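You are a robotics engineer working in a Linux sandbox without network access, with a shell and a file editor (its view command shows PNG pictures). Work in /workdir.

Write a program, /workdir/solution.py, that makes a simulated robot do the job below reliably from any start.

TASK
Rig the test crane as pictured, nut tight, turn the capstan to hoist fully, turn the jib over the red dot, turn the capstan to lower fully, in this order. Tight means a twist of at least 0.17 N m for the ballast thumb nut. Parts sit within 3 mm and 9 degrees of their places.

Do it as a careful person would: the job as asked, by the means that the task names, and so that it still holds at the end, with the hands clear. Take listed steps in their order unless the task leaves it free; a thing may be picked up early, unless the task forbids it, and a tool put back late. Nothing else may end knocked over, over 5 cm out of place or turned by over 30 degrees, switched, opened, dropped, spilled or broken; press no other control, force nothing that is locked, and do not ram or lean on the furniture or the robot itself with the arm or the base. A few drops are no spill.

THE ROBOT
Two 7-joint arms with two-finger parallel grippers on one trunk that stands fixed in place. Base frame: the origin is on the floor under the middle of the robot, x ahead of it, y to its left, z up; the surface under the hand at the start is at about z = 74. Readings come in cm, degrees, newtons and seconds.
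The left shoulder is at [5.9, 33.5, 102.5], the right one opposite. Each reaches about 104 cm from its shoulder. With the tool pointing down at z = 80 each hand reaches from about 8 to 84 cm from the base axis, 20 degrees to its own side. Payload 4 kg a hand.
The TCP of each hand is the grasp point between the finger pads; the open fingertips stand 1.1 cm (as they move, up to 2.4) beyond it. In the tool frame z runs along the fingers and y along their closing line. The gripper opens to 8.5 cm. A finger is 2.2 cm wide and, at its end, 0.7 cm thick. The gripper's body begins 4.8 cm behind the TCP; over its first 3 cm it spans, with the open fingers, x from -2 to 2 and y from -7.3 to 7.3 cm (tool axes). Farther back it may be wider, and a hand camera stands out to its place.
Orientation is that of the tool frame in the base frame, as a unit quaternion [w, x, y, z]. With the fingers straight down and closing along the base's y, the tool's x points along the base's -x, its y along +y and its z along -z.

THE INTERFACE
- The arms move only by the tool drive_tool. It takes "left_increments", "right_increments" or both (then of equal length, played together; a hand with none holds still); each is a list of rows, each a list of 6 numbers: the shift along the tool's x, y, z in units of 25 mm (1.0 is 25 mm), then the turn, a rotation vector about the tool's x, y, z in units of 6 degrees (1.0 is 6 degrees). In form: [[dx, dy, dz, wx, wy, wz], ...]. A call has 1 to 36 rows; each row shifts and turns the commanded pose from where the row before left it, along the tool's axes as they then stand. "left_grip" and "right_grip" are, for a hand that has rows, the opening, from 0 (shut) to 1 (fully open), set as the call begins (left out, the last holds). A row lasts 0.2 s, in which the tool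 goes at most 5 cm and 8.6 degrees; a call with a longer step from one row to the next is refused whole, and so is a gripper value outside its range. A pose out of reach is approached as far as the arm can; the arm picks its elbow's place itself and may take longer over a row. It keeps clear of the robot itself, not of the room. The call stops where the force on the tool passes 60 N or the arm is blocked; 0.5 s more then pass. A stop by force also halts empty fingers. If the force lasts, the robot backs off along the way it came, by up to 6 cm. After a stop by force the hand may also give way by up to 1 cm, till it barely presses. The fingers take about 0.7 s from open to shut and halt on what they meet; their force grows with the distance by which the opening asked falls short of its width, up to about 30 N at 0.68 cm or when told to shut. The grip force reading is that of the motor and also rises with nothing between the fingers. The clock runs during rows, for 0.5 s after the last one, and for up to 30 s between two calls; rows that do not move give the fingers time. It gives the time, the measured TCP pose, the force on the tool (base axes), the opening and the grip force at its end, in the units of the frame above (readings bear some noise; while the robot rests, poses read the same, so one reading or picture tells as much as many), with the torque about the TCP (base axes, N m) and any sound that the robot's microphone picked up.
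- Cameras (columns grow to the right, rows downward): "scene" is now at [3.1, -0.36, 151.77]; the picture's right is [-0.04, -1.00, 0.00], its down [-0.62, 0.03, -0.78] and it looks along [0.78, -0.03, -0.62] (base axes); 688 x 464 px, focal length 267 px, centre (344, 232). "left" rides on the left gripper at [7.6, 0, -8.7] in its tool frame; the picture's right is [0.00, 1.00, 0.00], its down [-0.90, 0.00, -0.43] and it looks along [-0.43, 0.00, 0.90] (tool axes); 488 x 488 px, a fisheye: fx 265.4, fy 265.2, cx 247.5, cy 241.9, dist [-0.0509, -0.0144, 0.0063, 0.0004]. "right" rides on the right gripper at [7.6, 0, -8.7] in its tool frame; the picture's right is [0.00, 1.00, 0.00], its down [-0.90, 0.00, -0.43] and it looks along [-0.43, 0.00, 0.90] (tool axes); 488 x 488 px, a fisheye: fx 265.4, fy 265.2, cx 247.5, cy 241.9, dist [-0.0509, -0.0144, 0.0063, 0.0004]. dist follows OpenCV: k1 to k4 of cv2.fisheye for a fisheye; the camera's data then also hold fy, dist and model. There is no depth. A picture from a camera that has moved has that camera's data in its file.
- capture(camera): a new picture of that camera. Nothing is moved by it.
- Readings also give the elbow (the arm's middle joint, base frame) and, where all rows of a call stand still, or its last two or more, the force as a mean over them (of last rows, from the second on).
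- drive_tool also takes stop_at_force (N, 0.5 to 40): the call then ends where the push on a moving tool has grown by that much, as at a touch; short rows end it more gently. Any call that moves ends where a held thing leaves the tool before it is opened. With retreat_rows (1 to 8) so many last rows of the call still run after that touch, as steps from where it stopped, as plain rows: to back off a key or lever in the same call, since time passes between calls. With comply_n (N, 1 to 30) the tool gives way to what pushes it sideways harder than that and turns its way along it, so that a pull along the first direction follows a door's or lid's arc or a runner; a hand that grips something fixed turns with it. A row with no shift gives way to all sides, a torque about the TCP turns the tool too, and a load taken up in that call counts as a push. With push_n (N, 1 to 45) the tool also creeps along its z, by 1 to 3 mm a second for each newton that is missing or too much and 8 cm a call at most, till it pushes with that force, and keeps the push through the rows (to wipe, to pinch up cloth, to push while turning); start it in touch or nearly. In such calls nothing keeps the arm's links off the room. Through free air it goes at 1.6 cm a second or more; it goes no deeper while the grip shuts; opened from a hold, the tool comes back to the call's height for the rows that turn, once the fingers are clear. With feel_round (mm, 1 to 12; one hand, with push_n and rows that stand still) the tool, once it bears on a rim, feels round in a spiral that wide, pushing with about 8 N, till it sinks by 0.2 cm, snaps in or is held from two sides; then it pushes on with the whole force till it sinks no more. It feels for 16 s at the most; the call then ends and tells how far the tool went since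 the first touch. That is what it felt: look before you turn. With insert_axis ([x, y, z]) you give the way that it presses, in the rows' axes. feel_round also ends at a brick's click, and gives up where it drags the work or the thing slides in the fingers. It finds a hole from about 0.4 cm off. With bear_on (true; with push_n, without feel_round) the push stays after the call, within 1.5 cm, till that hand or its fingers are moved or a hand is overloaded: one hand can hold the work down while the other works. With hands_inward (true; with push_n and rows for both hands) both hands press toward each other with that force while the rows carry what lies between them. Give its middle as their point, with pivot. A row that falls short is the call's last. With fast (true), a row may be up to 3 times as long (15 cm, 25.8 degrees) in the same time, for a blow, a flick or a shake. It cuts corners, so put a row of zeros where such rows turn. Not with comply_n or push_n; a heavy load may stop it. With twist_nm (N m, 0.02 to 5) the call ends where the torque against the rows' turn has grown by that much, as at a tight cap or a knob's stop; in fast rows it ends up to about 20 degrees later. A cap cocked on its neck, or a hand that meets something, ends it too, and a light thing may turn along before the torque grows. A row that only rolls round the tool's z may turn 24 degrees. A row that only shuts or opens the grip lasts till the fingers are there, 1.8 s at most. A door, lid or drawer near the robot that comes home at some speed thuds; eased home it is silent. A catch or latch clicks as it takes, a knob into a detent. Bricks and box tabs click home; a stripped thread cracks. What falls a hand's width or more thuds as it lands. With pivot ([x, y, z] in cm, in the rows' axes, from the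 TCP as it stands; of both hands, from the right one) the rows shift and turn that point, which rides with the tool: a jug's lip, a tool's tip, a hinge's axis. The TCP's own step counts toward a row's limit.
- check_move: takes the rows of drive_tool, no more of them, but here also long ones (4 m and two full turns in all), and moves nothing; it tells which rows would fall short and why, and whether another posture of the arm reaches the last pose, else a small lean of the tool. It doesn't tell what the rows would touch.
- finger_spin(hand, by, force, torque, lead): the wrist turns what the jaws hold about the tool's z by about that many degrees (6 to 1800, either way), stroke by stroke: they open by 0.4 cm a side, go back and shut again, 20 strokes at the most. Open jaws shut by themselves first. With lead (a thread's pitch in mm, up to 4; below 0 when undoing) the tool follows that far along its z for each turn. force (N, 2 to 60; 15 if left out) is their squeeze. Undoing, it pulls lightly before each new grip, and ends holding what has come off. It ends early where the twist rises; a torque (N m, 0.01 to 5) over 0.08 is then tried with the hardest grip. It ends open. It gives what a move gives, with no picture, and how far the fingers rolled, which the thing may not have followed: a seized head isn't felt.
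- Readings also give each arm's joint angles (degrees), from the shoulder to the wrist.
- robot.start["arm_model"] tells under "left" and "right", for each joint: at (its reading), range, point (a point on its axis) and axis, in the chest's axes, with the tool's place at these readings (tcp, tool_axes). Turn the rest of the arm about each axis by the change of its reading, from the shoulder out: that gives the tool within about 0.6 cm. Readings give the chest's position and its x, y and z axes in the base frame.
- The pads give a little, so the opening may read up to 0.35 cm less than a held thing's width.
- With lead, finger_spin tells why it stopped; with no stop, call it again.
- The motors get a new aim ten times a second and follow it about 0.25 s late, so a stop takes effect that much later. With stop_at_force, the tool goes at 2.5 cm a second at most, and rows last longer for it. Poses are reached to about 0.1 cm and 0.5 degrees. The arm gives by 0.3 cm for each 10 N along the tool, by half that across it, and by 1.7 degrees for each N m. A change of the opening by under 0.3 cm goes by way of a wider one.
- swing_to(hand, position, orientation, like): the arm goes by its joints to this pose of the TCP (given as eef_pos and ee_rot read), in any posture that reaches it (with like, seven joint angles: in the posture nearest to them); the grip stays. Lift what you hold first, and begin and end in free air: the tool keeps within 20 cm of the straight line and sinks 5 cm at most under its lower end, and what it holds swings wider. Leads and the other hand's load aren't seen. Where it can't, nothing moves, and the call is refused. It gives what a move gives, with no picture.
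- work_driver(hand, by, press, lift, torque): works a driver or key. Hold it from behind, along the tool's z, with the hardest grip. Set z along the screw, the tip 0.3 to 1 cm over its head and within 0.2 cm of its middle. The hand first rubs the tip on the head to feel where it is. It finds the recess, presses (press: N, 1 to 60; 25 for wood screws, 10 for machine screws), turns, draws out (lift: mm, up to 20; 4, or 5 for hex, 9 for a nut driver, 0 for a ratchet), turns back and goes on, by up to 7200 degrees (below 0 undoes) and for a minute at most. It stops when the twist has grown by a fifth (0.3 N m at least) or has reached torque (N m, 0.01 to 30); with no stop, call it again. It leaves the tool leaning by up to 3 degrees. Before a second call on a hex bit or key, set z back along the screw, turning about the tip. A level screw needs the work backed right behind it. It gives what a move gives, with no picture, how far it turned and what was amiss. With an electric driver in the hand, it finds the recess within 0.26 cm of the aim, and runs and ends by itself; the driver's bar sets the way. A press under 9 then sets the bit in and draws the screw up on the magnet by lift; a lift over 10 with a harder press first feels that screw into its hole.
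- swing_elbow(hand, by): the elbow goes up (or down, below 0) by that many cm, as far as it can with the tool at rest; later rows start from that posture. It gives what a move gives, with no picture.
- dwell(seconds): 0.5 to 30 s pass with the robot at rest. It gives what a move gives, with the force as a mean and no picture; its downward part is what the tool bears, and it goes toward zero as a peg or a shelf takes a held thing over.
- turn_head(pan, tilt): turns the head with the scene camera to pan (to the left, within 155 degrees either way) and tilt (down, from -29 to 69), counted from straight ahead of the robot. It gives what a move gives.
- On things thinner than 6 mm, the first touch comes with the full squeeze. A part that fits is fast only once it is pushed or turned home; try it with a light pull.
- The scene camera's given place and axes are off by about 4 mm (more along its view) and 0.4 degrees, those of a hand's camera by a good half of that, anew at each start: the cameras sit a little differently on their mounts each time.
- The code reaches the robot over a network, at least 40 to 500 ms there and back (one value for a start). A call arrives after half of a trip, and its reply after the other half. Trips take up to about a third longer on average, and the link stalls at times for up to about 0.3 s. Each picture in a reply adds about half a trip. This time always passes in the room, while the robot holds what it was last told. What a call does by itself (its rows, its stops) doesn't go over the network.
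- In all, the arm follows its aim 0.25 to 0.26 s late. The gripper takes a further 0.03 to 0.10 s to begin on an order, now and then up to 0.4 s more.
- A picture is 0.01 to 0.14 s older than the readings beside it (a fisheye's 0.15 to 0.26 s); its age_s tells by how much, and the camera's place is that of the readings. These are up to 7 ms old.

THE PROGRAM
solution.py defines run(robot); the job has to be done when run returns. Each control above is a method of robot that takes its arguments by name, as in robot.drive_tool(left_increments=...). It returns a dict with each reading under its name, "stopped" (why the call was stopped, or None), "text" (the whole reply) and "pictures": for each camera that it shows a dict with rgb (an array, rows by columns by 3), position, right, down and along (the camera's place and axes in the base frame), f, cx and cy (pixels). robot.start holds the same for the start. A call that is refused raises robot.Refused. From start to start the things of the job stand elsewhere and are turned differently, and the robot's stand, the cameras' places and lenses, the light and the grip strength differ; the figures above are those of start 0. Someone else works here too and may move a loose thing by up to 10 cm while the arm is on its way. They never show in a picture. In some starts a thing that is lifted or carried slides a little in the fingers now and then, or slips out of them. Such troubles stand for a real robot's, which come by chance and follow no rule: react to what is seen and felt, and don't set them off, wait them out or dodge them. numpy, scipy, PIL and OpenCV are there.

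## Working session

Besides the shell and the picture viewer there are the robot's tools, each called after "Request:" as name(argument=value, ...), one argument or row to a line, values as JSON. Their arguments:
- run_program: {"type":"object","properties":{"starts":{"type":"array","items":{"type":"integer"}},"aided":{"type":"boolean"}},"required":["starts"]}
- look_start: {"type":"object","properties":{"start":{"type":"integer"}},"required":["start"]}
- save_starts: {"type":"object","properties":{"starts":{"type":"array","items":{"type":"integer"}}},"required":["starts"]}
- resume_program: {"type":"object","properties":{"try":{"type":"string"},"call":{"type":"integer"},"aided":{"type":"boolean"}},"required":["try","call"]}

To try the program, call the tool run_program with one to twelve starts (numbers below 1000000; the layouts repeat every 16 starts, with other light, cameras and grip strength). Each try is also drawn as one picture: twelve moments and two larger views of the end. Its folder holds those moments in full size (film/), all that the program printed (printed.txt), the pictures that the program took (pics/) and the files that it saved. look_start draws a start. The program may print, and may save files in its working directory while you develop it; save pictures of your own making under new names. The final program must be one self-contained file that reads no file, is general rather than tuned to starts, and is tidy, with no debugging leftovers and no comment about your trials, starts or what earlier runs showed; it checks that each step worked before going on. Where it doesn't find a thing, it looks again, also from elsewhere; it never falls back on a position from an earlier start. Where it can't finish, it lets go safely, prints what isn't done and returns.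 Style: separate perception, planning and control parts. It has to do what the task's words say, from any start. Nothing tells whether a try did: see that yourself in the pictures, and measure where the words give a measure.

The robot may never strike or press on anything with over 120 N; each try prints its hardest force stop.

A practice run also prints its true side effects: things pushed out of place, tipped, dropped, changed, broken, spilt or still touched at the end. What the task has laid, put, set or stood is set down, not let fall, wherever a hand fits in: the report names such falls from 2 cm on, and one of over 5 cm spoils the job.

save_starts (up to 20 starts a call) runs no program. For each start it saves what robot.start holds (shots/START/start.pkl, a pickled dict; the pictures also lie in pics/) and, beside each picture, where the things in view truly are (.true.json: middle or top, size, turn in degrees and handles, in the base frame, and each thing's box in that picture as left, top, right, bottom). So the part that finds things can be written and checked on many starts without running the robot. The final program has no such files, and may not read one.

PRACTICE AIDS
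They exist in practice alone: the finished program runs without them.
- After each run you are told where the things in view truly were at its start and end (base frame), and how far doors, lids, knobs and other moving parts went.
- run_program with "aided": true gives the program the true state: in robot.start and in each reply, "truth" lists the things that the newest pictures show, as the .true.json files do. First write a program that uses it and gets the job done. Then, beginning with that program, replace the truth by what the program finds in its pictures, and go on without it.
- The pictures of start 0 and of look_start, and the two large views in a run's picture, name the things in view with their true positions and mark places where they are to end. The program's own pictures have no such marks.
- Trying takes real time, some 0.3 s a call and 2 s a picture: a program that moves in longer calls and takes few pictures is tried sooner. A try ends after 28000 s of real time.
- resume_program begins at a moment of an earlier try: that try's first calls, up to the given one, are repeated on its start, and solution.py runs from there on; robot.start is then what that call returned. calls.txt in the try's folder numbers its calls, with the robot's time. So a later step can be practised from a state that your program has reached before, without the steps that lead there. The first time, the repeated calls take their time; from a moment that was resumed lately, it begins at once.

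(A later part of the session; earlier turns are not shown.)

Request:
run_program(
  starts=[103,104,106,98,99,101,102,105,108,109,110,111],
  aided=true,
)

```text
start 103: the program ran to its end; ended at 1255 s after 786 calls; force stops 0; side effects: none; picture: runs/014_start103/film.png
truly, at the start (base frame, cm): ballast slab middle [47.4, 27.9, 74.6], turned -113.0 degrees; ballast slab middle [71.5, 15.7, 75.2], turned -6.0 degrees; ballast slab middle [81.2, 31.7, 74.6], turned 110.0 degrees; ballast thumb nut middle [79.9, 8.8, 75.2], turned 73.0 degrees; engine hood middle [60.7, 19.1, 76.2], turned -15.0 degrees; exhaust stack middle [52.6, 20.5, 75.9], turned 63.0 degrees; crane cab middle [64.6, 32.8, 75.3], turned -147.0 degrees; capstan knob middle [79.3, 24.8, 75.3], turned -165.0 degrees; capstan middle [62.5, -9.1, 82.1], turned to -0.0 degrees (shut 0.0, open 300.0); jib middle [62.5, -13.4, 83.7], turned to 0.0 degrees (shut 0.0, open 170.0); hoist rope middle [62.5, -27.3, 93.6], turned to -0.0 degrees (shut -60.0, open 60.0); hook block middle [62.5, -27.3, 80.0], slid to -0.0 (shut -0.1, open 8.2); crane test site middle [66.0, -12.5, 77.0], turned -90.0 degrees; crane parts board middle [66.0, 19.5, 74.7], turned -90.0 degrees
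truly, at the end (base frame, cm): ballast slab middle [54.6, -17.0, 83.7], turned -150.0 degrees; ballast slab middle [54.7, -17.1, 81.3], turned 30.0 degrees; ballast slab middle [54.6, -17.0, 82.5], turned 30.0 degrees; ballast thumb nut middle [54.7, -17.0, 85.0], turned 14.0 degrees; engine hood middle [62.3, -8.2, 82.3], turned 30.0 degrees; exhaust stack middle [63.4, -7.6, 85.0], turned -58.0 degrees; crane cab middle [66.7, -14.3, 82.7], turned 30.0 degrees; capstan knob middle [59.6, -14.2, 84.8], turned 148.0 degrees; capstan middle [59.6, -14.2, 82.1], turned to 0.3 degrees (shut 0.0, open 300.0); jib middle [63.2, -12.0, 83.7], turned to 120.1 degrees (shut 0.0, open 170.0); blue bench towel middle [44.5, 64.0, 75.6]; blue club t-shirt middle [60.5, -46.5, 77.1]; yellow duster middle [58.5, 60.8, 75.6]
truly, parts that move: capstan turns from 0 (shut) to 300 (open) degrees: -0 at the start, -0 to 299.4 on the way, 0.3 at the end; jib turns from 0 (shut) to 170 (open) degrees: 0 at the start, 0 to 120.1 on the way, 120.1 at the end; hoist rope turns from -60 (shut) to 60 (open) degrees: -0 at the start, -0.1 to 0.1 on the way, 0.1 at the end; hook block slides from -1 (shut) to 82 (open) mm: -0 at the start, -0 to 78.4 on the way, 0.1 at the end
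0 Now finding the crane.
94 Now fitting the ballast slab.
148 Setback: the ballast slab has been moved.
272 Now fitting the ballast slab.
357 Now fitting the ballast slab.
425 Now fitting the thumb nut.
698 Now fitting the engine hood.
778 Now fitting the exhaust stack.
866 Now fitting the cab.
925 Setback: the cab isn't where it was seen.
976 Now fitting the capstan knob.
1056 Now hoisting.
1130 Now turning the jib.
1167 Now lowering.
1251 The crane is rigged and tested.
1255 calls 786 pics 136 cpu 145

start 104: the program ran to its end; ended at 1350 s after 985 calls; force stops 0; side effects: none; picture: runs/014_start104/film.png
truly, at the start (base frame, cm): ballast slab middle [57.2, 36.7, 74.6], turned -76.0 degrees; ballast slab middle [65.0, 10.9, 75.2], turned 175.0 degrees; ballast slab middle [71.4, 28.6, 75.2], turned -144.0 degrees; ballast thumb nut middle [72.3, 35.1, 74.7], turned -32.0 degrees; engine hood middle [41.9, 22.2, 75.6], turned 60.0 degrees; exhaust stack middle [58.9, 16.7, 76.5], turned -72.0 degrees; crane cab middle [45.9, 9.7, 75.3], turned 116.0 degrees; capstan knob middle [53.2, 8.5, 75.4], turned 70.0 degrees; capstan middle [57.5, -9.1, 82.1], turned to -0.0 degrees (shut 0.0, open 300.0); jib middle [57.5, -13.4, 83.7], turned to 0.0 degrees (shut 0.0, open 170.0); hoist rope middle [57.5, -27.3, 93.6], turned to -0.0 degrees (shut -60.0, open 60.0); hook block middle [57.5, -27.3, 80.0], slid to -0.0 (shut -0.1, open 8.2); crane test site middle [61.0, -12.5, 77.0], turned -90.0 degrees; blue club t-shirt middle [55.5, -46.5, 77.1]; crane parts board middle [61.0, 19.5, 74.7], turned -90.0 degrees
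truly, at the end (base frame, cm): ballast slab middle [49.6, -16.9, 82.5], turned -151.0 degrees; ballast slab middle [49.6, -16.9, 81.3], turned -151.0 degrees; ballast slab middle [49.7, -17.0, 83.7], turned -151.0 degrees; ballast thumb nut middle [49.7, -16.9, 85.0], turned 17.0 degrees; engine hood middle [57.4, -8.2, 82.3], turned 29.0 degrees; exhaust stack middle [58.4, -7.6, 85.0], turned 165.0 degrees; crane cab middle [61.7, -14.3, 82.7], turned 29.0 degrees; capstan knob middle [54.5, -14.1, 84.8], turned 104.0 degrees; capstan middle [54.5, -14.1, 82.1], turned to 0.5 degrees (shut 0.0, open 300.0); jib middle [58.3, -12.0, 83.7], turned to 119.4 degrees (shut 0.0, open 170.0); blue club t-shirt middle [55.5, -46.5, 77.1]; blue bench towel middle [39.5, 64.0, 75.6]; yellow duster middle [53.5, 60.9, 75.6]
truly, parts that move: capstan turns from 0 (shut) to 300 (open) degrees: -0 at the start, -0 to 299.2 on the way, 0.5 at the end; jib turns from 0 (shut) to 170 (open) degrees: 0 at the start, 0 to 120.8 on the way, 119.4 at the end; hoist rope turns from -60 (shut) to 60 (open) degrees: -0 at the start, -0.3 to 0.1 on the way, -0.1 at the end; hook block slides from -1 (shut) to 82 (open) mm: -0 at the start, -0 to 78.3 on the way, 0.1 at the end
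0 Now finding the crane.
100 Now fitting the ballast slab.
178 Now fitting the ballast slab.
253 Now fitting the ballast slab.
264 Setback: the ballast slab isn't where it was seen.
350 Now fitting the thumb nut.
589 Now fitting the engine hood.
668 Now fitting the exhaust stack.
745 Now fitting the cab.
787 Setback: the cab isn't where it was seen.
798 Setback: the cab isn't where it was seen.
811 Setback: swing_to was refused (it found no way there; nothing moved).
828 Setback: swing_to was refused (it found no way there; nothing moved).
846 Setback: swing_to was refused (it found no way there; nothing moved).
863 Setback: swing_to was refused (it found no way there; nothing moved).
880 Setback: swing_to was refused (it found no way there; nothing moved).
897 Setback: swing_to was refused (it found no way there; nothing moved).
913 Setback: swing_to was refused (it found no way there; nothing moved).
1029 Setback: the cab isn't where it was seen.
1097 Now fitting the capstan knob.
1162 Now hoisting.
1229 Now turning the jib.
1269 Now lowering.
1345 The crane is rigged and tested.
1350 calls 978 pics 182 cpu 224

start 106: the program ran to its end; ended at 5784 s after 5594 calls; force stops 0; side effects: none; picture: runs/014_start106/film.png
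truly, at the start (base frame, cm): ballast slab middle [71.9, 18.6, 75.2], turned -35.0 degrees; ballast slab middle [65.5, 33.7, 74.6], turned -96.0 degrees; ballast slab middle [53.0, 15.3, 75.0], turned -180.0 degrees; ballast thumb nut middle [61.0, 13.6, 75.3], turned 5.0 degrees; engine hood middle [79.2, 24.8, 75.9], turned -77.0 degrees; exhaust stack middle [42.9, 4.8, 75.9], turned 6.0 degrees; crane cab middle [76.3, 32.2, 76.0], turned -34.0 degrees; capstan knob middle [53.0, 24.0, 75.4], turned 129.0 degrees; capstan middle [62.5, -14.1, 82.1], turned to -0.0 degrees (shut 0.0, open 300.0); jib middle [62.5, -18.4, 83.7], turned to 0.0 degrees (shut 0.0, open 170.0); blue bench towel middle [44.5, 59.0, 75.6]; hook block middle [62.5, -32.3, 80.0], slid to -0.0 (shut -0.1, open 8.2); yellow duster middle [58.5, 55.9, 75.6]; crane test site middle [66.0, -17.5, 77.0], turned -90.0 degrees; blue club t-shirt middle [60.5, -51.5, 77.1]
truly, at the end (base frame, cm): ballast slab middle [62.3, -8.4, 82.5], turned -88.0 degrees; ballast slab middle [62.3, -8.4, 83.7], turned -88.0 degrees; ballast slab middle [62.3, -8.4, 81.3], turned 92.0 degrees; ballast thumb nut middle [62.3, -8.5, 85.0], turned -115.0 degrees; engine hood middle [66.4, -19.4, 82.3], turned -88.0 degrees; exhaust stack middle [66.4, -20.6, 85.0], turned -85.0 degrees; crane cab middle [43.5, -5.1, 76.0], turned -90.0 degrees; capstan knob middle [53.0, 24.0, 75.4], turned 129.0 degrees; capstan middle [62.4, -14.1, 82.1], turned to -0.0 degrees (shut 0.0, open 300.0); jib middle [62.6, -18.4, 83.7], turned to 1.5 degrees (shut 0.0, open 170.0); blue bench towel middle [44.5, 59.0, 75.6]; blue club t-shirt middle [60.5, -51.5, 77.1]; hook block middle [62.9, -32.3, 80.0], slid to -0.0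 (shut -0.1, open 8.2); yellow duster middle [58.5, 55.9, 75.6]
truly, parts that move: capstan turns from 0 (shut) to 300 (open) degrees: -0 at the start, -0 to -0 on the way, -0 at the end; jib turns from 0 (shut) to 170 (open) degrees: 0 at the start, 0 to 1.6 on the way, 1.5 at the end; hook block slides from -1 (shut) to 82 (open) mm: -0 at the start, -0 to -0 on the way, -0 at the end; hoist rope turns from -60 (shut) to 60 (open) degrees: -0 at the start, -0 to -0 on the way, 0 at the end
b isn't where it was seen.
3117 Setback: the cab isn't where it was seen.
3132 Setback: the cab isn't where it was seen.
3236 Setback: the cab isn't where it was seen.
3251 Setback: the cab isn't where it was seen.
3251 Setback: the cab isn't where it was seen.
3363 Setback: the cab isn't where it was seen.
3377 Setback: the cab isn't where it was seen.
3477 Setback: the cab isn't where it was seen.
3490 Setback: the cab isn't where it was seen.
3601 Setback: the cab isn't where it was seen.
3614 Setback: the cab isn't where it was seen.
3720 Setback: the cab isn't where it was seen.
3733 Setback: the cab isn't where it was seen.
3835 Setback: the cab isn't where it was seen.
3848 Setback: the cab isn't where it was seen.
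3950 Setback: the cab isn't where it was seen.
3963 Setback: the cab isn't where it was seen.
4067 Setback: the cab isn't where it was seen.
4083 Setback: the cab isn't where it was seen.
4083 Setback: the cab isn't where it was seen.
4196 Setback: the cab isn't where it was seen.
4210 Setback: the cab isn't where it was seen.
4316 Setback: the cab isn't where it was seen.
4332 Setback: the cab isn't where it was seen.
4436 Setback: the cab isn't where it was seen.
4451 Setback: the cab isn't where it was seen.
4552 Setback: the cab isn't where it was seen.
4566 Setback: the cab isn't where it was seen.
4670 Setback: the cab isn't where it was seen.
4685 Setback: the cab isn't where it was seen.
4789 Setback: the cab isn't where it was seen.
4804 Setback: the cab isn't where it was seen.
4908 Setback: the cab isn't where it was seen.
4922 Setback: the cab isn't where it was seen.
4922 Setback: the cab isn't where it was seen.
5050 Setback: the cab isn't where it was seen.
5064 Setback: the cab isn't where it was seen.
5172 Setback: the cab isn't where it was seen.
5186 Setback: the cab isn't where it was seen.
5291 Setback: the cab isn't where it was seen.
5307 Setback: the cab isn't where it was seen.
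5411 Setback: the cab isn't where it was seen.
5426 Setback: the cab isn't where it was seen.
5531 Setback: the cab isn't where it was seen.
5546 Setback: the cab isn't where it was seen.
5651 Setback: the cab isn't where it was seen.
5664 Setback: the cab isn't where it was seen.
5767 Setback: the cab isn't where it was seen.
5780 Setback: the cab isn't where it was seen.
5780 Setback: the cab isn't where it was seen.
5780 Not done: fitting the cab and all after it, since the cab isn't where it was seen.
5784 calls 5594 pics 1374 cpu 1057

start 98: the program ran to its end; ended at 1940 s after 1086 calls; force stops 0; side effects: none; picture: runs/014_start98/film.png
truly, at the start (base frame, cm): ballast slab middle [76.9, 40.3, 74.6], turned -178.0 degrees; ballast slab middle [59.7, 8.3, 75.1], turned -76.0 degrees; ballast slab middle [52.4, 21.4, 75.0], turned -155.0 degrees; ballast thumb nut middle [54.8, 38.6, 74.7], turned -135.0 degrees; engine hood middle [75.1, 25.4, 76.2], turned 142.0 degrees; exhaust stack middle [81.8, 27.2, 75.9], turned 10.0 degrees; crane cab middle [77.5, 16.5, 76.6], turned -9.0 degrees; capstan knob middle [48.5, 30.9, 74.9], turned 165.0 degrees; capstan middle [62.5, -9.1, 82.1], turned to -0.0 degrees (shut 0.0, open 300.0); jib middle [62.5, -13.4, 83.7], turned to 0.0 degrees (shut 0.0, open 170.0); hoist rope middle [62.5, -27.3, 93.6], turned to -0.0 degrees (shut -60.0, open 60.0); crane parts board middle [66.0, 19.5, 74.7], turned -90.0 degrees; hook block middle [62.5, -27.3, 80.0], slid to -0.0 (shut -0.1, open 8.2); crane test site middle [66.0, -12.5, 77.0], turned -90.0 degrees
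truly, at the end (base frame, cm): ballast slab middle [54.8, -17.3, 83.7], turned 32.0 degrees; ballast slab middle [54.9, -17.3, 81.3], turned -148.0 degrees; ballast slab middle [54.8, -17.3, 82.5], turned -148.0 degrees; ballast thumb nut middle [54.9, -17.3, 85.0], turned -138.0 degrees; engine hood middle [62.2, -8.2, 82.3], turned 32.0 degrees; exhaust stack middle [63.2, -7.6, 85.0], turned 134.0 degrees; crane cab middle [66.8, -14.2, 82.7], turned 32.0 degrees; capstan knob middle [59.6, -14.3, 84.8], turned 40.0 degrees; capstan middle [59.6, -14.3, 82.1], turned to 0.8 degrees (shut 0.0, open 300.0); jib middle [63.2, -12.0, 83.7], turned to 122.3 degrees (shut 0.0, open 170.0); blue bench towel middle [44.5, 64.0, 75.6]; blue club t-shirt middle [60.5, -46.5, 77.1]; yellow duster middle [58.5, 60.8, 75.6]
truly, parts that move: capstan turns from 0 (shut) to 300 (open) degrees: -0 at the start, -0 to 299.2 on the way, 0.8 at the end; jib turns from 0 (shut) to 170 (open) degrees: 0 at the start, 0 to 122.3 on the way, 122.3 at the end; hoist rope turns from -60 (shut) to 60 (open) degrees: -0 at the start, -0.1 to 0.2 on the way, 0.1 at the end; hook block slides from -1 (shut) to 82 (open) mm: -0 at the start, -0 to 78.3 on the way, 0.2 at the end
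0 Now finding the crane.
129 Now fitting the ballast slab.
235 Now fitting the ballast slab.
334 Now fitting the ballast slab.
444 Now fitting the thumb nut.
706 Now fitting the engine hood.
819 Now fitting the exhaust stack.
926 Now fitting the cab.
953 Setback: the cab has been moved.
977 Setback: the cab has been moved.
1000 Setback: the cab has been moved.
1024 Setback: the cab has been moved.
1049 Setback: the cab has been moved.
1071 Setback: the cab has been moved.
1092 Setback: the cab has been moved.
1117 Setback: the cab has been moved.
1140 Setback: the cab has been moved.
1162 Setback: the cab has been moved.
1186 Setback: the cab has been moved.
1212 Setback: the cab has been moved.
1235 Setback: the cab has been moved.
1258 Setback: the cab has been moved.
1258 Setback: the cab has been moved.
1301 Setback: the cab has been moved.
1321 Setback: the cab has been moved.
1348 Setback: the cab has been moved.
1371 Setback: the cab has been moved.
1395 Setback: the cab has been moved.
1416 Setback: the cab has been moved.
1440 Setback: the cab has been moved.
1463 Setback: the cab has been moved.
1487 Setback: the cab has been moved.
1590 Now fitting the capstan knob.
1690 Now hoisting.
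1780 Now turning the jib.
1828 Now lowering.
1933 The crane is rigged and tested.
1940 calls 1086 pics 215 cpu 296

start 99: the program ran to its end; ended at 1437 s after 738 calls; force stops 0; side effects: none; picture: runs/014_start99/film.png
truly, at the start (base frame, cm): ballast slab middle [44.8, 22.4, 74.6], turned -167.0 degrees; ballast slab middle [66.5, 11.5, 75.2], turned 180.0 degrees; ballast slab middle [75.9, 13.5, 75.2], turned 136.0 degrees; ballast thumb nut middle [59.5, 5.1, 75.3], turned -103.0 degrees; engine hood middle [47.7, 4.9, 75.6], turned -166.0 degrees; exhaust stack middle [78.3, 25.7, 75.9], turned 16.0 degrees; crane cab middle [69.8, 34.2, 76.0], turned -3.0 degrees; capstan knob middle [65.6, 18.4, 75.5], turned 14.0 degrees; capstan middle [62.5, -14.1, 82.1], turned to -0.0 degrees (shut 0.0, open 300.0); jib middle [62.5, -18.4, 83.7], turned to 0.0 degrees (shut 0.0, open 170.0); hoist rope middle [62.5, -32.3, 93.6], turned to -0.0 degrees (shut -60.0, open 60.0); hook block middle [62.5, -32.3, 80.0], slid to -0.0 (shut -0.1, open 8.2); crane test site middle [66.0, -17.5, 77.0], turned -90.0 degrees; blue club t-shirt middle [60.5, -51.5, 77.1]; crane parts board middle [66.0, 14.5, 74.7], turned -90.0 degrees
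truly, at the end (base frame, cm): ballast slab middle [54.6, -21.8, 81.3], turned -150.0 degrees; ballast slab middle [54.6, -21.9, 82.5], turned -151.0 degrees; ballast slab middle [54.6, -21.9, 83.7], turned -151.0 degrees; ballast thumb nut middle [54.7, -21.9, 85.0], turned -106.0 degrees; engine hood middle [62.4, -13.2, 82.3], turned 28.0 degrees; exhaust stack middle [63.5, -12.6, 85.0], turned -14.0 degrees; crane cab middle [66.7, -19.4, 82.7], turned 29.0 degrees; capstan knob middle [59.5, -19.1, 84.8], turned -109.0 degrees; capstan middle [59.5, -19.1, 82.1], turned to 1.0 degrees (shut 0.0, open 300.0); jib middle [63.3, -17.0, 83.7], turned to 119.2 degrees (shut 0.0, open 170.0); blue bench towel middle [44.5, 59.0, 75.6]; blue club t-shirt middle [60.5, -51.5, 77.1]; yellow duster middle [58.5, 55.9, 75.6]
truly, parts that move: capstan turns from 0 (shut) to 300 (open) degrees: -0 at the start, -0 to 300 on the way, 1 at the end; jib turns from 0 (shut) to 170 (open) degrees: 0 at the start, 0 to 121.5 on the way, 119.2 at the end; hoist rope turns from -60 (shut) to 60 (open) degrees: -0 at the start, -0.3 to 1 on the way, -0.1 at the end; hook block slides from -1 (shut) to 82 (open) mm: -0 at the start, -0 to 78.5 on the way, 0.3 at the end
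0 Now finding the crane.
127 Now fitting the ballast slab.
253 Now fitting the ballast slab.
364 Now fitting the ballast slab.
476 Now fitting the thumb nut.
754 Now fitting the engine hood.
817 Now fitting the exhaust stack.
930 Now fitting the cab.
1042 Now fitting the capstan knob.
1153 Now hoisting.
1263 Now turning the jib.
1317 Now lowering.
1427 The crane is rigged and tested.
1437 calls 738 pics 117 cpu 128

start 101: the program ran to its end; ended at 3925 s after 2603 calls; force stops 0; side effects: none; picture: runs/014_start101/film.png
truly, at the start (base frame, cm): ballast slab middle [64.1, 13.6, 75.2], turned -144.0 degrees; ballast slab middle [71.8, 26.6, 74.6], turned 45.0 degrees; ballast slab middle [77.2, 0.6, 75.2], turned -148.0 degrees; ballast thumb nut middle [82.3, 26.7, 74.7], turned -27.0 degrees; engine hood middle [48.2, 11.2, 75.6], turned 26.0 degrees; exhaust stack middle [60.0, 28.7, 75.9], turned -32.0 degrees; crane cab middle [44.1, 2.5, 76.0], turned 36.0 degrees; capstan knob middle [76.3, 11.0, 75.5], turned 8.0 degrees; capstan middle [62.5, -19.1, 82.1], turned to -0.0 degrees (shut 0.0, open 300.0); jib middle [62.5, -23.4, 83.7], turned to 0.0 degrees (shut 0.0, open 170.0); hoist rope middle [62.5, -37.3, 93.6], turned to -0.0 degrees (shut -60.0, open 60.0); hook block middle [62.5, -37.3, 80.0], slid to -0.0 (shut -0.1, open 8.2); crane parts board middle [66.0, 9.5, 74.7], turned -90.0 degrees; crane test site middle [66.0, -22.5, 77.0], turned -90.0 degrees
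truly, at the end (base frame, cm): ballast slab middle [54.8, -27.1, 83.7], turned -149.0 degrees; ballast slab middle [54.8, -27.1, 82.5], turned 31.0 degrees; ballast slab middle [54.8, -27.2, 81.3], turned -148.0 degrees; ballast thumb nut middle [54.9, -27.2, 85.0], turned -55.0 degrees; engine hood middle [62.2, -18.2, 82.3], turned 32.0 degrees; exhaust stack middle [63.2, -17.6, 85.0], turned -151.0 degrees; crane cab middle [66.8, -24.2, 82.7], turned 31.0 degrees; capstan knob middle [59.6, -24.3, 84.8], turned 8.0 degrees; capstan middle [59.6, -24.3, 82.1], turned to 0.9 degrees (shut 0.0, open 300.0); jib middle [63.3, -22.0, 83.7], turned to 121.6 degrees (shut 0.0, open 170.0); blue bench towel middle [44.5, 54.0, 75.6]; yellow duster middle [58.5, 50.9, 75.6]; blue club t-shirt middle [60.5, -56.5, 77.1]
truly, parts that move: capstan turns from 0 (shut) to 300 (open) degrees: -0 at the start, -0 to 299.3 on the way, 0.9 at the end; jib turns from 0 (shut) to 170 (open) degrees: 0 at the start, 0 to 121.6 on the way, 121.6 at the end; hoist rope turns from -60 (shut) to 60 (open) degrees: -0 at the start, -0.2 to 0.5 on the way, -0.1 at the end; hook block slides from -1 (shut) to 82 (open) mm: -0 at the start, -0 to 78.3 on the way, 0.2 at the end
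0 Now finding the crane.
116 Now fitting the ballast slab.
172 Setback: the ballast slab has been moved.
312 Setback: the ballast slab won't stand upright.
430 Setback: the ballast slab won't stand upright.
538 Setback: the ballast slab won't stand upright.
648 Setback: the ballast slab won't stand upright.
759 Setback: the ballast slab won't stand upright.
870 Setback: the ballast slab won't stand upright.
982 Setback: the ballast slab won't stand upright.
1097 Setback: the ballast slab won't stand upright.
1206 Setback: the ballast slab won't stand upright.
1320 Setback: the ballast slab won't stand upright.
1430 Setback: the ballast slab won't stand upright.
1542 Setback: the ballast slab won't stand upright.
1654 Setback: the ballast slab won't stand upright.
1654 Setback: the ballast slab won't stand upright.
1774 Setback: the ballast slab won't stand upright.
1885 Setback: the ballast slab won't stand upright.
1994 Setback: the ballast slab won't stand upright.
2261 Setback: the ballast slab didn't find its peg.
2395 Setback: the ballast slab won't stand upright.
2623 Setback: the ballast slab didn't find its peg.
2793 Setback: the ballast slab didn't find its peg.
2926 Setback: the ballast slab won't stand upright.
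3005 Now fitting the ballast slab.
3091 Now fitting the ballast slab.
3155 Now fitting the thumb nut.
3409 Now fitting the engine hood.
3459 Now fitting the exhaust stack.
3552 Now fitting the cab.
3609 Now fitting the capstan knob.
3697 Now hoisting.
3780 Now turning the jib.
3825 Now lowering.
3919 The crane is rigged and tested.
3925 calls 2603 pics 382 cpu 518

start 102: the program ran to its end; ended at 1121 s after 694 calls; force stops 0; side effects: none; picture: runs/014_start102/film.png
truly, at the start (base frame, cm): ballast slab middle [54.2, 25.2, 74.6], turned -65.0 degrees; ballast slab middle [54.2, 6.0, 75.2], turned 106.0 degrees; ballast slab middle [42.4, 12.3, 74.6], turned 31.0 degrees; ballast thumb nut middle [60.7, 17.6, 75.3], turned -128.0 degrees; engine hood middle [43.4, 4.0, 75.6], turned 67.0 degrees; exhaust stack middle [70.6, 4.8, 76.5], turned 97.0 degrees; crane cab middle [66.2, 9.2, 76.6], turned 44.0 degrees; capstan knob middle [75.9, 3.5, 74.9], turned -177.0 degrees; capstan middle [57.5, -19.1, 82.1], turned to -0.0 degrees (shut 0.0, open 300.0); jib middle [57.5, -23.4, 83.7], turned to 0.0 degrees (shut 0.0, open 170.0); hoist rope middle [57.5, -37.3, 93.6], turned to -0.0 degrees (shut -60.0, open 60.0); hook block middle [57.5, -37.3, 80.0], slid to -0.0 (shut -0.1, open 8.2); crane test site middle [61.0, -22.5, 77.0], turned -90.0 degrees; crane parts board middle [61.0, 9.5, 74.7], turned -90.0 degrees
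truly, at the end (base frame, cm): ballast slab middle [49.7, -26.9, 82.5], turned -150.0 degrees; ballast slab middle [49.7, -26.9, 83.7], turned -151.0 degrees; ballast slab middle [49.7, -26.9, 81.3], turned 30.0 degrees; ballast thumb nut middle [49.7, -26.9, 85.0], turned -106.0 degrees; engine hood middle [57.4, -18.2, 82.3], turned 30.0 degrees; exhaust stack middle [58.4, -17.6, 85.0], turned -122.0 degrees; crane cab middle [61.7, -24.3, 82.7], turned 29.0 degrees; capstan knob middle [54.5, -24.2, 84.8], turned 154.0 degrees; capstan middle [54.5, -24.2, 82.1], turned to 1.2 degrees (shut 0.0, open 300.0); jib middle [58.3, -22.0, 83.7], turned to 119.7 degrees (shut 0.0, open 170.0); blue bench towel middle [39.5, 54.0, 75.6]; yellow duster middle [53.5, 50.9, 75.6]; blue club t-shirt middle [55.5, -56.5, 77.1]; crane test site middle [61.0, -22.5, 77.0], turned -90.0 degrees
truly, parts that move: capstan turns from 0 (shut) to 300 (open) degrees: -0 at the start, -0 to 299.6 on the way, 1.2 at the end; jib turns from 0 (shut) to 170 (open) degrees: 0 at the start, 0 to 120.5 on the way, 119.7 at the end; hoist rope turns from -60 (shut) to 60 (open) degrees: -0 at the start, -0.4 to 0.1 on the way, -0 at the end; hook block slides from -1 (shut) to 82 (open) mm: -0 at the start, -0 to 78.4 on the way, 0.3 at the end
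0 Now finding the crane.
105 Now fitting the ballast slab.
164 Now fitting the ballast slab.
184 Setback: the ballast slab slipped out of the right hand.
278 Now fitting the ballast slab.
331 Now fitting the thumb nut.
585 Now fitting the engine hood.
635 Now fitting the exhaust stack.
726 Now fitting the cab.
817 Now fitting the capstan knob.
905 Now hoisting.
985 Now turning the jib.
1031 Now lowering.
1116 The crane is rigged and tested.
1121 calls 694 pics 121 cpu 125

start 105: the program ran to its end; ended at 1148 s after 785 calls; force stops 0; side effects: none; picture: runs/014_start105/film.png
truly, at the start (base frame, cm): ballast slab middle [75.3, 24.6, 74.9], turned -10.0 degrees; ballast slab middle [45.9, 21.6, 74.9], turned -67.0 degrees; ballast slab middle [67.4, 12.2, 75.2], turned 42.0 degrees; ballast thumb nut middle [44.8, 27.4, 74.7], turned -30.0 degrees; engine hood middle [56.0, 10.1, 76.2], turned -111.0 degrees; exhaust stack middle [65.6, 18.5, 76.5], turned 36.0 degrees; crane cab middle [47.6, 4.4, 76.4], turned 156.0 degrees; capstan knob middle [66.0, 24.5, 75.5], turned 65.0 degrees; capstan middle [57.5, -14.1, 82.1], turned to -0.0 degrees (shut 0.0, open 300.0); jib middle [57.5, -18.4, 83.7], turned to 0.0 degrees (shut 0.0, open 170.0); hoist rope middle [57.5, -32.3, 93.6], turned to -0.0 degrees (shut -60.0, open 60.0); hook block middle [57.5, -32.3, 80.0], slid to -0.0 (shut -0.1, open 8.2); crane parts board middle [61.0, 14.5, 74.7], turned -90.0 degrees; crane test site middle [61.0, -17.5, 77.0], turned -90.0 degrees; blue club t-shirt middle [55.5, -51.5, 77.1]; yellow duster middle [53.5, 55.9, 75.6]
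truly, at the end (base frame, cm): ballast slab middle [49.5, -21.7, 83.7], turned -152.0 degrees; ballast slab middle [49.5, -21.7, 81.3], turned -152.0 degrees; ballast slab middle [49.6, -21.7, 82.5], turned 28.0 degrees; ballast thumb nut middle [49.6, -21.7, 85.0], turned 1.0 degrees; engine hood middle [57.5, -13.2, 82.3], turned 28.0 degrees; exhaust stack middle [58.5, -12.6, 85.0], turned 92.0 degrees; crane cab middle [61.7, -19.4, 82.7], turned 28.0 degrees; capstan knob middle [54.5, -19.1, 84.8], turned 15.0 degrees; capstan middle [54.5, -19.1, 82.1], turned to -0.0 degrees (shut 0.0, open 300.0); jib middle [58.3, -17.0, 83.7], turned to 118.3 degrees (shut 0.0, open 170.0); blue bench towel middle [39.5, 59.0, 75.6]; blue club t-shirt middle [55.5, -51.5, 77.1]; yellow duster middle [53.5, 55.9, 75.6]
truly, parts that move: capstan turns from 0 (shut) to 300 (open) degrees: -0 at the start, -0 to 299.9 on the way, -0 at the end; jib turns from 0 (shut) to 170 (open) degrees: 0 at the start, 0 to 119.7 on the way, 118.3 at the end; hoist rope turns from -60 (shut) to 60 (open) degrees: -0 at the start, -0.4 to 0.3 on the way, -0.1 at the end; hook block slides from -1 (shut) to 82 (open) mm: -0 at the start, -0 to 78.5 on the way, -0 at the end
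0 Now finding the crane.
95 Now fitting the ballast slab.
174 Now fitting the ballast slab.
251 Now fitting the ballast slab.
331 Now fitting the thumb nut.
573 Now fitting the engine hood.
648 Now fitting the exhaust stack.
718 Now fitting the cab.
751 Setback: the cab isn't where it was seen.
878 Now fitting the capstan knob.
955 Now hoisting.
1024 Now turning the jib.
1060 Now lowering.
1144 The crane is rigged and tested.
1148 calls 785 pics 148 cpu 151

start 108: the program ran to its end; ended at 1375 s after 838 calls; force stops 0; side effects: none; picture: runs/014_start108/film.png
truly, at the start (base frame, cm): ballast slab middle [72.4, 30.7, 75.1], turned -13.0 degrees; ballast slab middle [65.9, 30.6, 75.1], turned 166.0 degrees; ballast slab middle [46.6, 16.1, 75.0], turned 102.0 degrees; ballast thumb nut middle [57.5, 38.2, 74.7], turned 19.0 degrees; engine hood middle [39.0, 24.4, 75.6], turned 12.0 degrees; exhaust stack middle [69.0, 18.2, 76.5], turned 171.0 degrees; crane cab middle [54.6, 29.6, 76.6], turned -117.0 degrees; capstan knob middle [51.1, 23.7, 75.5], turned 122.0 degrees; capstan middle [57.5, -9.1, 82.1], turned to -0.0 degrees (shut 0.0, open 300.0); jib middle [57.5, -13.4, 83.7], turned to 0.0 degrees (shut 0.0, open 170.0); hoist rope middle [57.5, -27.3, 93.6], turned to -0.0 degrees (shut -60.0, open 60.0); hook block middle [57.5, -27.3, 80.0], slid to -0.0 (shut -0.1, open 8.2); crane parts board middle [61.0, 19.5, 74.7], turned -90.0 degrees; crane test site middle [61.0, -12.5, 77.0], turned -90.0 degrees; blue club t-shirt middle [55.5, -46.5, 77.1]
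truly, at the end (base frame, cm): ballast slab middle [49.8, -17.3, 83.7], turned -148.0 degrees; ballast slab middle [49.9, -17.3, 82.5], turned 32.0 degrees; ballast slab middle [49.9, -17.3, 81.3], turned -148.0 degrees; ballast thumb nut middle [49.9, -17.3, 85.0], turned 19.0 degrees; engine hood middle [57.2, -8.2, 82.3], turned 33.0 degrees; exhaust stack middle [58.2, -7.6, 85.0], turned 33.0 degrees; crane cab middle [61.8, -14.1, 82.7], turned 32.0 degrees; capstan knob middle [54.6, -14.3, 84.8], turned -157.0 degrees; capstan middle [54.6, -14.3, 82.1], turned to 0.5 degrees (shut 0.0, open 300.0); jib middle [58.2, -12.0, 83.7], turned to 122.4 degrees (shut 0.0, open 170.0); blue club t-shirt middle [55.5, -46.5, 77.1]; blue bench towel middle [39.5, 64.0, 75.6]; yellow duster middle [53.5, 60.8, 75.6]
truly, parts that move: capstan turns from 0 (shut) to 300 (open) degrees: -0 at the start, -0 to 298.9 on the way, 0.5 at the end; jib turns from 0 (shut) to 170 (open) degrees: 0 at the start, 0 to 122.4 on the way, 122.4 at the end; hoist rope turns from -60 (shut) to 60 (open) degrees: -0 at the start, -0.2 to 0.6 on the way, -0 at the end; hook block slides from -1 (shut) to 82 (open) mm: -0 at the start, -0 to 78.2 on the way, 0.1 at the end
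0 Now finding the crane.
118 Now fitting the ballast slab.
295 Now fitting the ballast slab.
387 Now fitting the ballast slab.
422 Setback: the ballast slab slipped out of the left hand.
512 Now fitting the thumb nut.
759 Now fitting the engine hood.
792 Setback: the engine hood slipped out of the left hand.
876 Now fitting the exhaust stack.
969 Now fitting the cab.
1061 Now fitting the capstan knob.
1150 Now hoisting.
1230 Now turning the jib.
1273 Now lowering.
1368 The crane is rigged and tested.
1375 calls 838 pics 128 cpu 140

start 109: the program ran to its end; ended at 1339 s after 772 calls; force stops 0; side effects: none; picture: runs/014_start109/film.png
truly, at the start (base frame, cm): ballast slab middle [41.2, 33.1, 74.6], turned -136.0 degrees; ballast slab middle [79.0, 29.1, 75.1], turned -95.0 degrees; ballast slab middle [86.7, 36.3, 74.6], turned -60.0 degrees; ballast thumb nut middle [46.7, 17.4, 74.7], turned 28.0 degrees; engine hood middle [70.8, 40.0, 75.6], turned -169.0 degrees; exhaust stack middle [67.7, 9.9, 76.5], turned 165.0 degrees; crane cab middle [48.6, 10.6, 76.0], turned -85.0 degrees; capstan knob middle [56.4, 9.4, 75.5], turned 80.0 degrees; capstan middle [62.5, -9.1, 82.1], turned to -0.0 degrees (shut 0.0, open 300.0); jib middle [62.5, -13.4, 83.7], turned to 0.0 degrees (shut 0.0, open 170.0); hoist rope middle [62.5, -27.3, 93.6], turned to -0.0 degrees (shut -60.0, open 60.0); hook block middle [62.5, -27.3, 80.0], slid to -0.0 (shut -0.1, open 8.2); crane parts board middle [66.0, 19.5, 74.7], turned -90.0 degrees; crane test site middle [66.0, -12.5, 77.0], turned -90.0 degrees
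truly, at the end (base frame, cm): ballast slab middle [54.7, -16.9, 83.7], turned -150.0 degrees; ballast slab middle [54.7, -17.0, 81.3], turned -150.0 degrees; ballast slab middle [54.7, -16.9, 82.5], turned 30.0 degrees; ballast thumb nut middle [54.7, -17.0, 85.0], turned 30.0 degrees; engine hood middle [62.3, -8.2, 82.3], turned 30.0 degrees; exhaust stack middle [63.4, -7.6, 85.0], turned -74.0 degrees; crane cab middle [66.7, -14.3, 82.7], turned 30.0 degrees; capstan knob middle [59.6, -14.2, 84.8], turned -15.0 degrees; capstan middle [59.6, -14.2, 82.1], turned to 0.8 degrees (shut 0.0, open 300.0); jib middle [63.3, -12.0, 83.7], turned to 120.0 degrees (shut 0.0, open 170.0); blue bench towel middle [44.5, 64.0, 75.6]; blue club t-shirt middle [60.5, -46.5, 77.1]; yellow duster middle [58.5, 60.9, 75.6]
truly, parts that move: capstan turns from 0 (shut) to 300 (open) degrees: -0 at the start, -0 to 299.7 on the way, 0.8 at the end; jib turns from 0 (shut) to 170 (open) degrees: 0 at the start, 0 to 120 on the way, 120 at the end; hoist rope turns from -60 (shut) to 60 (open) degrees: -0 at the start, -0.1 to 0.1 on the way, -0.1 at the end; hook block slides from -1 (shut) to 82 (open) mm: -0 at the start, -0 to 78.5 on the way, 0.2 at the end
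0 Now finding the crane.
133 Now fitting the ballast slab.
156 Setback: the ballast slab has been moved.
250 Now fitting the ballast slab.
353 Now fitting the ballast slab.
534 Now fitting the thumb nut.
748 Now fitting the engine hood.
848 Now fitting the exhaust stack.
945 Now fitting the cab.
996 Now fitting the capstan knob.
1092 Now hoisting.
1187 Now turning the jib.
1236 Now lowering.
1335 The crane is rigged and tested.
1339 calls 772 pics 140 cpu 147

start 110: the program ran to its end; ended at 1911 s after 1217 calls; force stops 0; side effects: none; picture: runs/014_start110/film.png
truly, at the start (base frame, cm): ballast slab middle [49.4, 16.9, 74.6], turned 16.0 degrees; ballast slab middle [51.0, 37.5, 74.6], turned -148.0 degrees; ballast slab middle [66.8, 39.0, 74.6], turned -44.0 degrees; ballast thumb nut middle [55.4, 24.6, 75.3], turned 17.0 degrees; engine hood middle [72.1, 27.4, 76.2], turned 122.0 degrees; exhaust stack middle [80.4, 13.3, 75.9], turned 38.0 degrees; crane cab middle [47.9, 26.0, 76.0], turned -76.0 degrees; capstan knob middle [63.5, 13.8, 75.5], turned 110.0 degrees; capstan middle [62.5, -9.1, 82.1], turned to -0.0 degrees (shut 0.0, open 300.0); jib middle [62.5, -13.4, 83.7], turned to 0.0 degrees (shut 0.0, open 170.0); hoist rope middle [62.5, -27.3, 93.6], turned to -0.0 degrees (shut -60.0, open 60.0); crane parts board middle [66.0, 19.5, 74.7], turned -90.0 degrees; hook block middle [62.5, -27.3, 80.0], slid to -0.0 (shut -0.1, open 8.2); crane test site middle [66.0, -12.5, 77.0], turned -90.0 degrees
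truly, at the end (base frame, cm): ballast slab middle [61.7, -3.5, 81.3], turned 95.0 degrees; ballast slab middle [61.7, -3.5, 82.5], turned -85.0 degrees; ballast slab middle [61.8, -3.5, 83.7], turned -85.0 degrees; ballast thumb nut middle [61.7, -3.5, 85.0], turned 119.0 degrees; engine hood middle [66.5, -14.1, 82.3], turned -85.0 degrees; exhaust stack middle [66.6, -15.3, 85.0], turned -167.0 degrees; crane cab middle [59.1, -15.5, 82.7], turned -85.0 degrees; capstan knob middle [62.2, -9.0, 84.9], turned -1.0 degrees; capstan middle [62.2, -9.1, 82.1], turned to 0.0 degrees (shut 0.0, open 300.0); jib middle [62.6, -13.3, 83.7], turned to 5.0 degrees (shut 0.0, open 170.0); blue bench towel middle [44.5, 64.0, 75.6]; blue club t-shirt middle [60.5, -46.5, 77.1]; hook block middle [63.9, -27.2, 80.0], slid to 0.0 (shut -0.1, open 8.2); yellow duster middle [58.5, 60.9, 75.6]
truly, parts that move: capstan turns from 0 (shut) to 300 (open) degrees: -0 at the start, -0 to 0.1 on the way, 0 at the end; jib turns from 0 (shut) to 170 (open) degrees: 0 at the start, 0 to 5.9 on the way, 5 at the end; hoist rope turns from -60 (shut) to 60 (open) degrees: -0 at the start, -0.2 to 0.2 on the way, 0.2 at the end; hook block slides from -1 (shut) to 82 (open) mm: -0 at the start, -0 to -0 on the way, 0 at the end
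0 Now finding the crane.
104 Now fitting the ballast slab.
194 Now fitting the ballast slab.
278 Now fitting the ballast slab.
356 Now fitting the thumb nut.
608 Now fitting the engine hood.
695 Now fitting the exhaust stack.
780 Now fitting the cab.
862 Now fitting the capstan knob.
968 Now hoisting.
1286 Setback: the hook block doesn't come to the end of its travel.
1601 Setback: the hook block doesn't come to the end of its travel.
1906 Setback: the hook block doesn't come to the end of its travel.
1906 Not done: hoisting and all after it, since the hook block doesn't come to the end of its travel.
1911 calls 1217 pics 160 cpu 164

start 111: the program ran to its end; ended at 1185 s after 903 calls; force stops 0; side effects: none; picture: runs/014_start111/film.png
truly, at the start (base frame, cm): ballast slab middle [71.3, 35.4, 74.6], turned -89.0 degrees; ballast slab middle [42.5, 35.3, 74.6], turned 54.0 degrees; ballast slab middle [57.0, 11.0, 75.2], turned -95.0 degrees; ballast thumb nut middle [63.2, 28.4, 75.3], turned -117.0 degrees; engine hood middle [50.5, 25.8, 76.2], turned 178.0 degrees; exhaust stack middle [49.0, 19.5, 76.5], turned 164.0 degrees; crane cab middle [59.6, 22.7, 76.6], turned 86.0 degrees; capstan knob middle [72.6, 27.1, 75.5], turned 11.0 degrees; capstan middle [57.5, -9.1, 82.1], turned to -0.0 degrees (shut 0.0, open 300.0); jib middle [57.5, -13.4, 83.7], turned to 0.0 degrees (shut 0.0, open 170.0); hoist rope middle [57.5, -27.3, 93.6], turned to -0.0 degrees (shut -60.0, open 60.0); hook block middle [57.5, -27.3, 80.0], slid to -0.0 (shut -0.1, open 8.2); crane parts board middle [61.0, 19.5, 74.7], turned -90.0 degrees; crane test site middle [61.0, -12.5, 77.0], turned -90.0 degrees; blue club t-shirt middle [55.5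, -46.5, 77.1]; leaflet middle [87.9, 4.4, 87.3], turned -89.0 degrees
truly, at the end (base frame, cm): ballast slab middle [57.4, -3.5, 83.7], turned 91.0 degrees; ballast slab middle [57.4, -3.6, 82.5], turned -89.0 degrees; ballast slab middle [57.4, -3.5, 81.3], turned 91.0 degrees; ballast thumb nut middle [57.4, -3.5, 85.0], turned 42.0 degrees; engine hood middle [61.3, -14.4, 82.3], turned -89.0 degrees; exhaust stack middle [61.4, -15.6, 85.0], turned -74.0 degrees; crane cab middle [59.6, 22.7, 76.6], turned 86.0 degrees; capstan knob middle [72.6, 27.1, 75.5], turned 11.0 degrees; capstan middle [57.4, -9.1, 82.1], turned to -0.0 degrees (shut 0.0, open 300.0); jib middle [57.6, -13.4, 83.7], turned to 1.0 degrees (shut 0.0, open 170.0); hoist rope middle [57.8, -27.3, 93.6], turned to -0.0 degrees (shut -60.0, open 60.0); blue club t-shirt middle [55.5, -46.5, 77.1]; blue bench towel middle [39.5, 64.0, 75.6]; hook block middle [57.7, -27.3, 80.0], slid to -0.0 (shut -0.1, open 8.2); yellow duster middle [53.5, 60.8, 75.6]
truly, parts that move: capstan turns from 0 (shut) to 300 (open) degrees: -0 at the start, -0 to -0 on the way, -0 at the end; jib turns from 0 (shut) to 170 (open) degrees: 0 at the start, 0 to 1 on the way, 1 at the end; hoist rope turns from -60 (shut) to 60 (open) degrees: -0 at the start, -0 to -0 on the way, -0 at the end; hook block slides from -1 (shut) to 82 (open) mm: -0 at the start, -0 to -0 on the way, -0 at the end
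0 Now finding the crane.
167 Now fitting the ballast slab.
248 Now fitting the ballast slab.
325 Now fitting the ballast slab.
411 Now fitting the thumb nut.
647 Now fitting the engine hood.
734 Now fitting the exhaust stack.
812 Now fitting the cab.
948 Setback: the cab isn't where it was seen.
1180 Not done: fitting the cab and all after it, since the cab is nowhere to be seen.
1185 calls 903 pics 210 cpu 160
```

```bash
cd /workdir; for s in 106 111 105 104 103; do echo == $s; grep -E "recognise (cab|engine)|#####" runs/014_start$s/log.txt | awk '/fitting the cab/{f=1} f' | head -9 | cut -c1-190; done; echo == 98;  grep -E "recognise (cab|engine)|#####|judge" runs/014_start98/log.txt | awk '/fitting the cab/{f=1} f' | head -9 | cut -c1-190
```

```text
== 106
##### Now fitting the cab.
   * recognise cab [76.36, 32.2, 75.86] yaw -34.3 tilt 0.1 ERR [0.06, 0.0, -0.14] tyaw -34.0 ttilt 0 score 44.9 col 0.90 rim 0.77 shown 1.00
   * recognise cab [43.51, -5.1, 75.99] yaw -90.0 tilt 0.7 ERR [0.01, 0.0, -0.01] tyaw -90.0 ttilt 0 score 40.4 col 0.23 rim 0.82 shown 1.00
##### Setback: the cab isn't where it was seen.
   * recognise cab [43.45, -5.09, 75.98] yaw -90.4 tilt 0.1 ERR [-0.05, 0.01, -0.02] tyaw -90.0 ttilt 0 score 23.8 col 0.69 rim 0.89 shown 1.00
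   * recognise cab [43.5, -5.09, 75.97] yaw -90.2 tilt 0.3 ERR [0.0, 0.01, -0.03] tyaw -90.0 ttilt 0 score 36.6 col 0.24 rim 0.82 shown 1.00
##### Setback: the cab isn't where it was seen.
   * recognise cab [42.89, -4.45, 75.99] yaw -177.5 tilt 180.0 ERR [-0.61, 0.65, -0.01] tyaw -90.0 ttilt 0 score 6.0 col 0.88 rim 0.81 shown 0.25
   * recognise cab [43.35, -4.98, 75.99] yaw -94.0 tilt 0.0 ERR [-0.15, 0.12, -0.01] tyaw -90.0 ttilt 0 score 7.4 col 0.91 rim 0.85 shown 0.24
== 111
##### Now fitting the cab.
   * recognise engine hood [56.52, -4.73, 76.65] yaw 6.9 tilt 169.3 ERR [-4.78, 9.67, -5.65] tyaw -89.0 ttilt 0 score 2.2 col 0.64 rim 0.46 shown 0.36
   * recognise cab [59.76, 22.82, 76.58] yaw 86.6 tilt 0.1 ERR [0.16, 0.12, -0.02] tyaw 86.0 ttilt 0 score 32.5 col 0.69 rim 0.79 shown 1.00
   * recognise cab [59.66, 22.85, 76.64] yaw 86.6 tilt 0.1 ERR [0.06, 0.15, 0.04] tyaw 86.0 ttilt 0 score 39.2 col 0.30 rim 0.77 shown 1.00
##### Setback: the cab isn't where it was seen.
   * recognise engine hood [59.87, -5.88, 76.57] yaw -168.8 tilt 90.0 ERR [-1.43, 8.52, -5.73] tyaw -89.0 ttilt 0 score 1.5 col 0.54 rim 0.31 shown 0.17
   * recognise cab [55.96, -3.74, 77.24] yaw 110.3 tilt 90.0 ERR [-3.64, -26.44, 0.64] tyaw 86.0 ttilt 0 score 1.3 col 0.29 rim 0.49 shown 0.40
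   * recognise engine hood [54.65, -5.3, 76.56] yaw 20.6 tilt 87.0 ERR [-6.65, 9.1, -5.74] tyaw -89.0 ttilt 0 score 1.4 col 0.64 rim 0.68 shown 0.16
##### Not done: fitting the cab and all after it, since the cab is nowhere to be seen.
== 105
##### Now fitting the cab.
   * recognise cab [47.6, 4.37, 76.28] yaw 156.0 tilt 12.4 ERR [-0.0, -0.03, -0.12] tyaw 156.0 ttilt 12 score 48.5 col 0.97 rim 0.80 shown 1.00
   * recognise cab [38.61, -5.5, 76.01] yaw 149.6 tilt 0.2 ERR [0.01, -0.0, 0.01] tyaw 150.0 ttilt 0 score 42.6 col 0.14 rim 0.82 shown 1.00
##### Setback: the cab isn't where it was seen.
   * recognise cab [38.5, -5.45, 75.93] yaw 148.8 tilt 0.2 ERR [-0.1, 0.05, -0.07] tyaw 150.0 ttilt 0 score 25.5 col 0.73 rim 0.86 shown 1.00
   * recognise cab [38.56, -5.51, 76.03] yaw 149.9 tilt 0.2 ERR [-0.04, -0.01, 0.03] tyaw 150.0 ttilt 0 score 39.8 col 0.48 rim 0.83 shown 1.00
##### Now fitting the capstan knob.
##### Now hoisting.
##### Now turning the jib.
== 104
##### Now fitting the cab.
   * recognise cab [45.93, 9.78, 75.3] yaw 115.9 tilt 90.0 ERR [0.03, 0.08, -0.0] tyaw 116.0 ttilt 89 score 52.6 col 0.97 rim 0.65 shown 1.00
   * recognise cab [38.5, -0.46, 76.03] yaw 60.1 tilt 0.2 ERR [0.0, 0.04, 0.03] tyaw 60.0 ttilt 0 score 46.5 col 0.36 rim 0.83 shown 1.00
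##### Setback: the cab isn't where it was seen.
   * recognise cab [38.51, -0.49, 75.96] yaw 60.3 tilt 0.1 ERR [0.01, 0.01, -0.04] tyaw 60.0 ttilt 0 score 27.6 col 0.49 rim 0.82 shown 1.00
   * recognise cab [38.51, -0.46, 76.05] yaw 60.1 tilt 0.3 ERR [0.01, 0.04, 0.05] tyaw 60.0 ttilt 0 score 46.2 col 0.38 rim 0.81 shown 1.00
##### Setback: the cab isn't where it was seen.
##### Setback: swing_to was refused (it found no way there; nothing moved).
   * recognise cab [38.53, -0.51, 75.97] yaw 60.1 tilt 0.1 ERR [0.03, -0.01, -0.03] tyaw 60.0 ttilt 0 score 26.9 col 0.41 rim 0.84 shown 1.00
== 103
##### Now fitting the cab.
   * recognise cab [64.71, 32.74, 75.56] yaw -147.2 tilt 90.0 ERR [0.11, -0.06, 0.26] tyaw -147.0 ttilt 89 score 55.3 col 0.98 rim 0.67 shown 1.00
   * recognise cab [43.88, -0.49, 76.09] yaw 90.4 tilt 0.3 ERR [0.08, 0.01, 0.09] tyaw 91.0 ttilt 0 score 43.5 col 0.21 rim 0.81 shown 1.00
##### Setback: the cab isn't where it was seen.
   * recognise cab [43.81, -0.43, 75.96] yaw 90.7 tilt 0.1 ERR [0.01, 0.07, -0.04] tyaw 91.0 ttilt 0 score 23.0 col 0.73 rim 0.73 shown 0.89
   * recognise cab [43.88, -0.52, 75.99] yaw 90.8 tilt 0.1 ERR [0.08, -0.02, -0.01] tyaw 91.0 ttilt 0 score 43.0 col 0.55 rim 0.78 shown 1.00
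##### Now fitting the capstan knob.
##### Now hoisting.
##### Now turning the jib.
== 98
##### Now fitting the cab.
   * recognise cab [77.56, 16.46, 76.62] yaw -9.4 tilt 0.0 ERR [-0.04, -0.04, 0.02] tyaw -9.0 ttilt 0 score 49.7 col 0.77 rim 0.83 shown 1.00
   * judge cab [77.53, 16.49, 76.62] yaw -9.7 tilt 0.0 ERR [-0.07, -0.01, 0.02] tyaw -9.0 ttilt 0 score 12.1 col 0.00 rim 0.90 shown 1.00
##### Setback: the cab has been moved.
   * recognise cab [77.58, 16.47, 76.59] yaw -8.9 tilt 0.2 ERR [-0.02, -0.03, -0.01] tyaw -9.0 ttilt 0 score 27.9 col 0.69 rim 0.81 shown 1.00
   * recognise cab [77.58, 16.47, 76.64] yaw -9.3 tilt 0.2 ERR [-0.02, -0.03, 0.04] tyaw -9.0 ttilt 0 score 49.7 col 0.77 rim 0.83 shown 1.00
   * judge cab [77.55, 16.51, 76.64] yaw -9.3 tilt 0.2 ERR [-0.05, 0.01, 0.04] tyaw -9.0 ttilt 0 score 12.8 col 0.00 rim 0.92 shown 1.00
##### Setback: the cab has been moved.
   * recognise cab [77.56, 16.43, 76.61] yaw -9.0 tilt 0.2 ERR [-0.04, -0.07, 0.01] tyaw -9.0 ttilt 0 score 27.4 col 0.63 rim 0.81 shown 1.00
```

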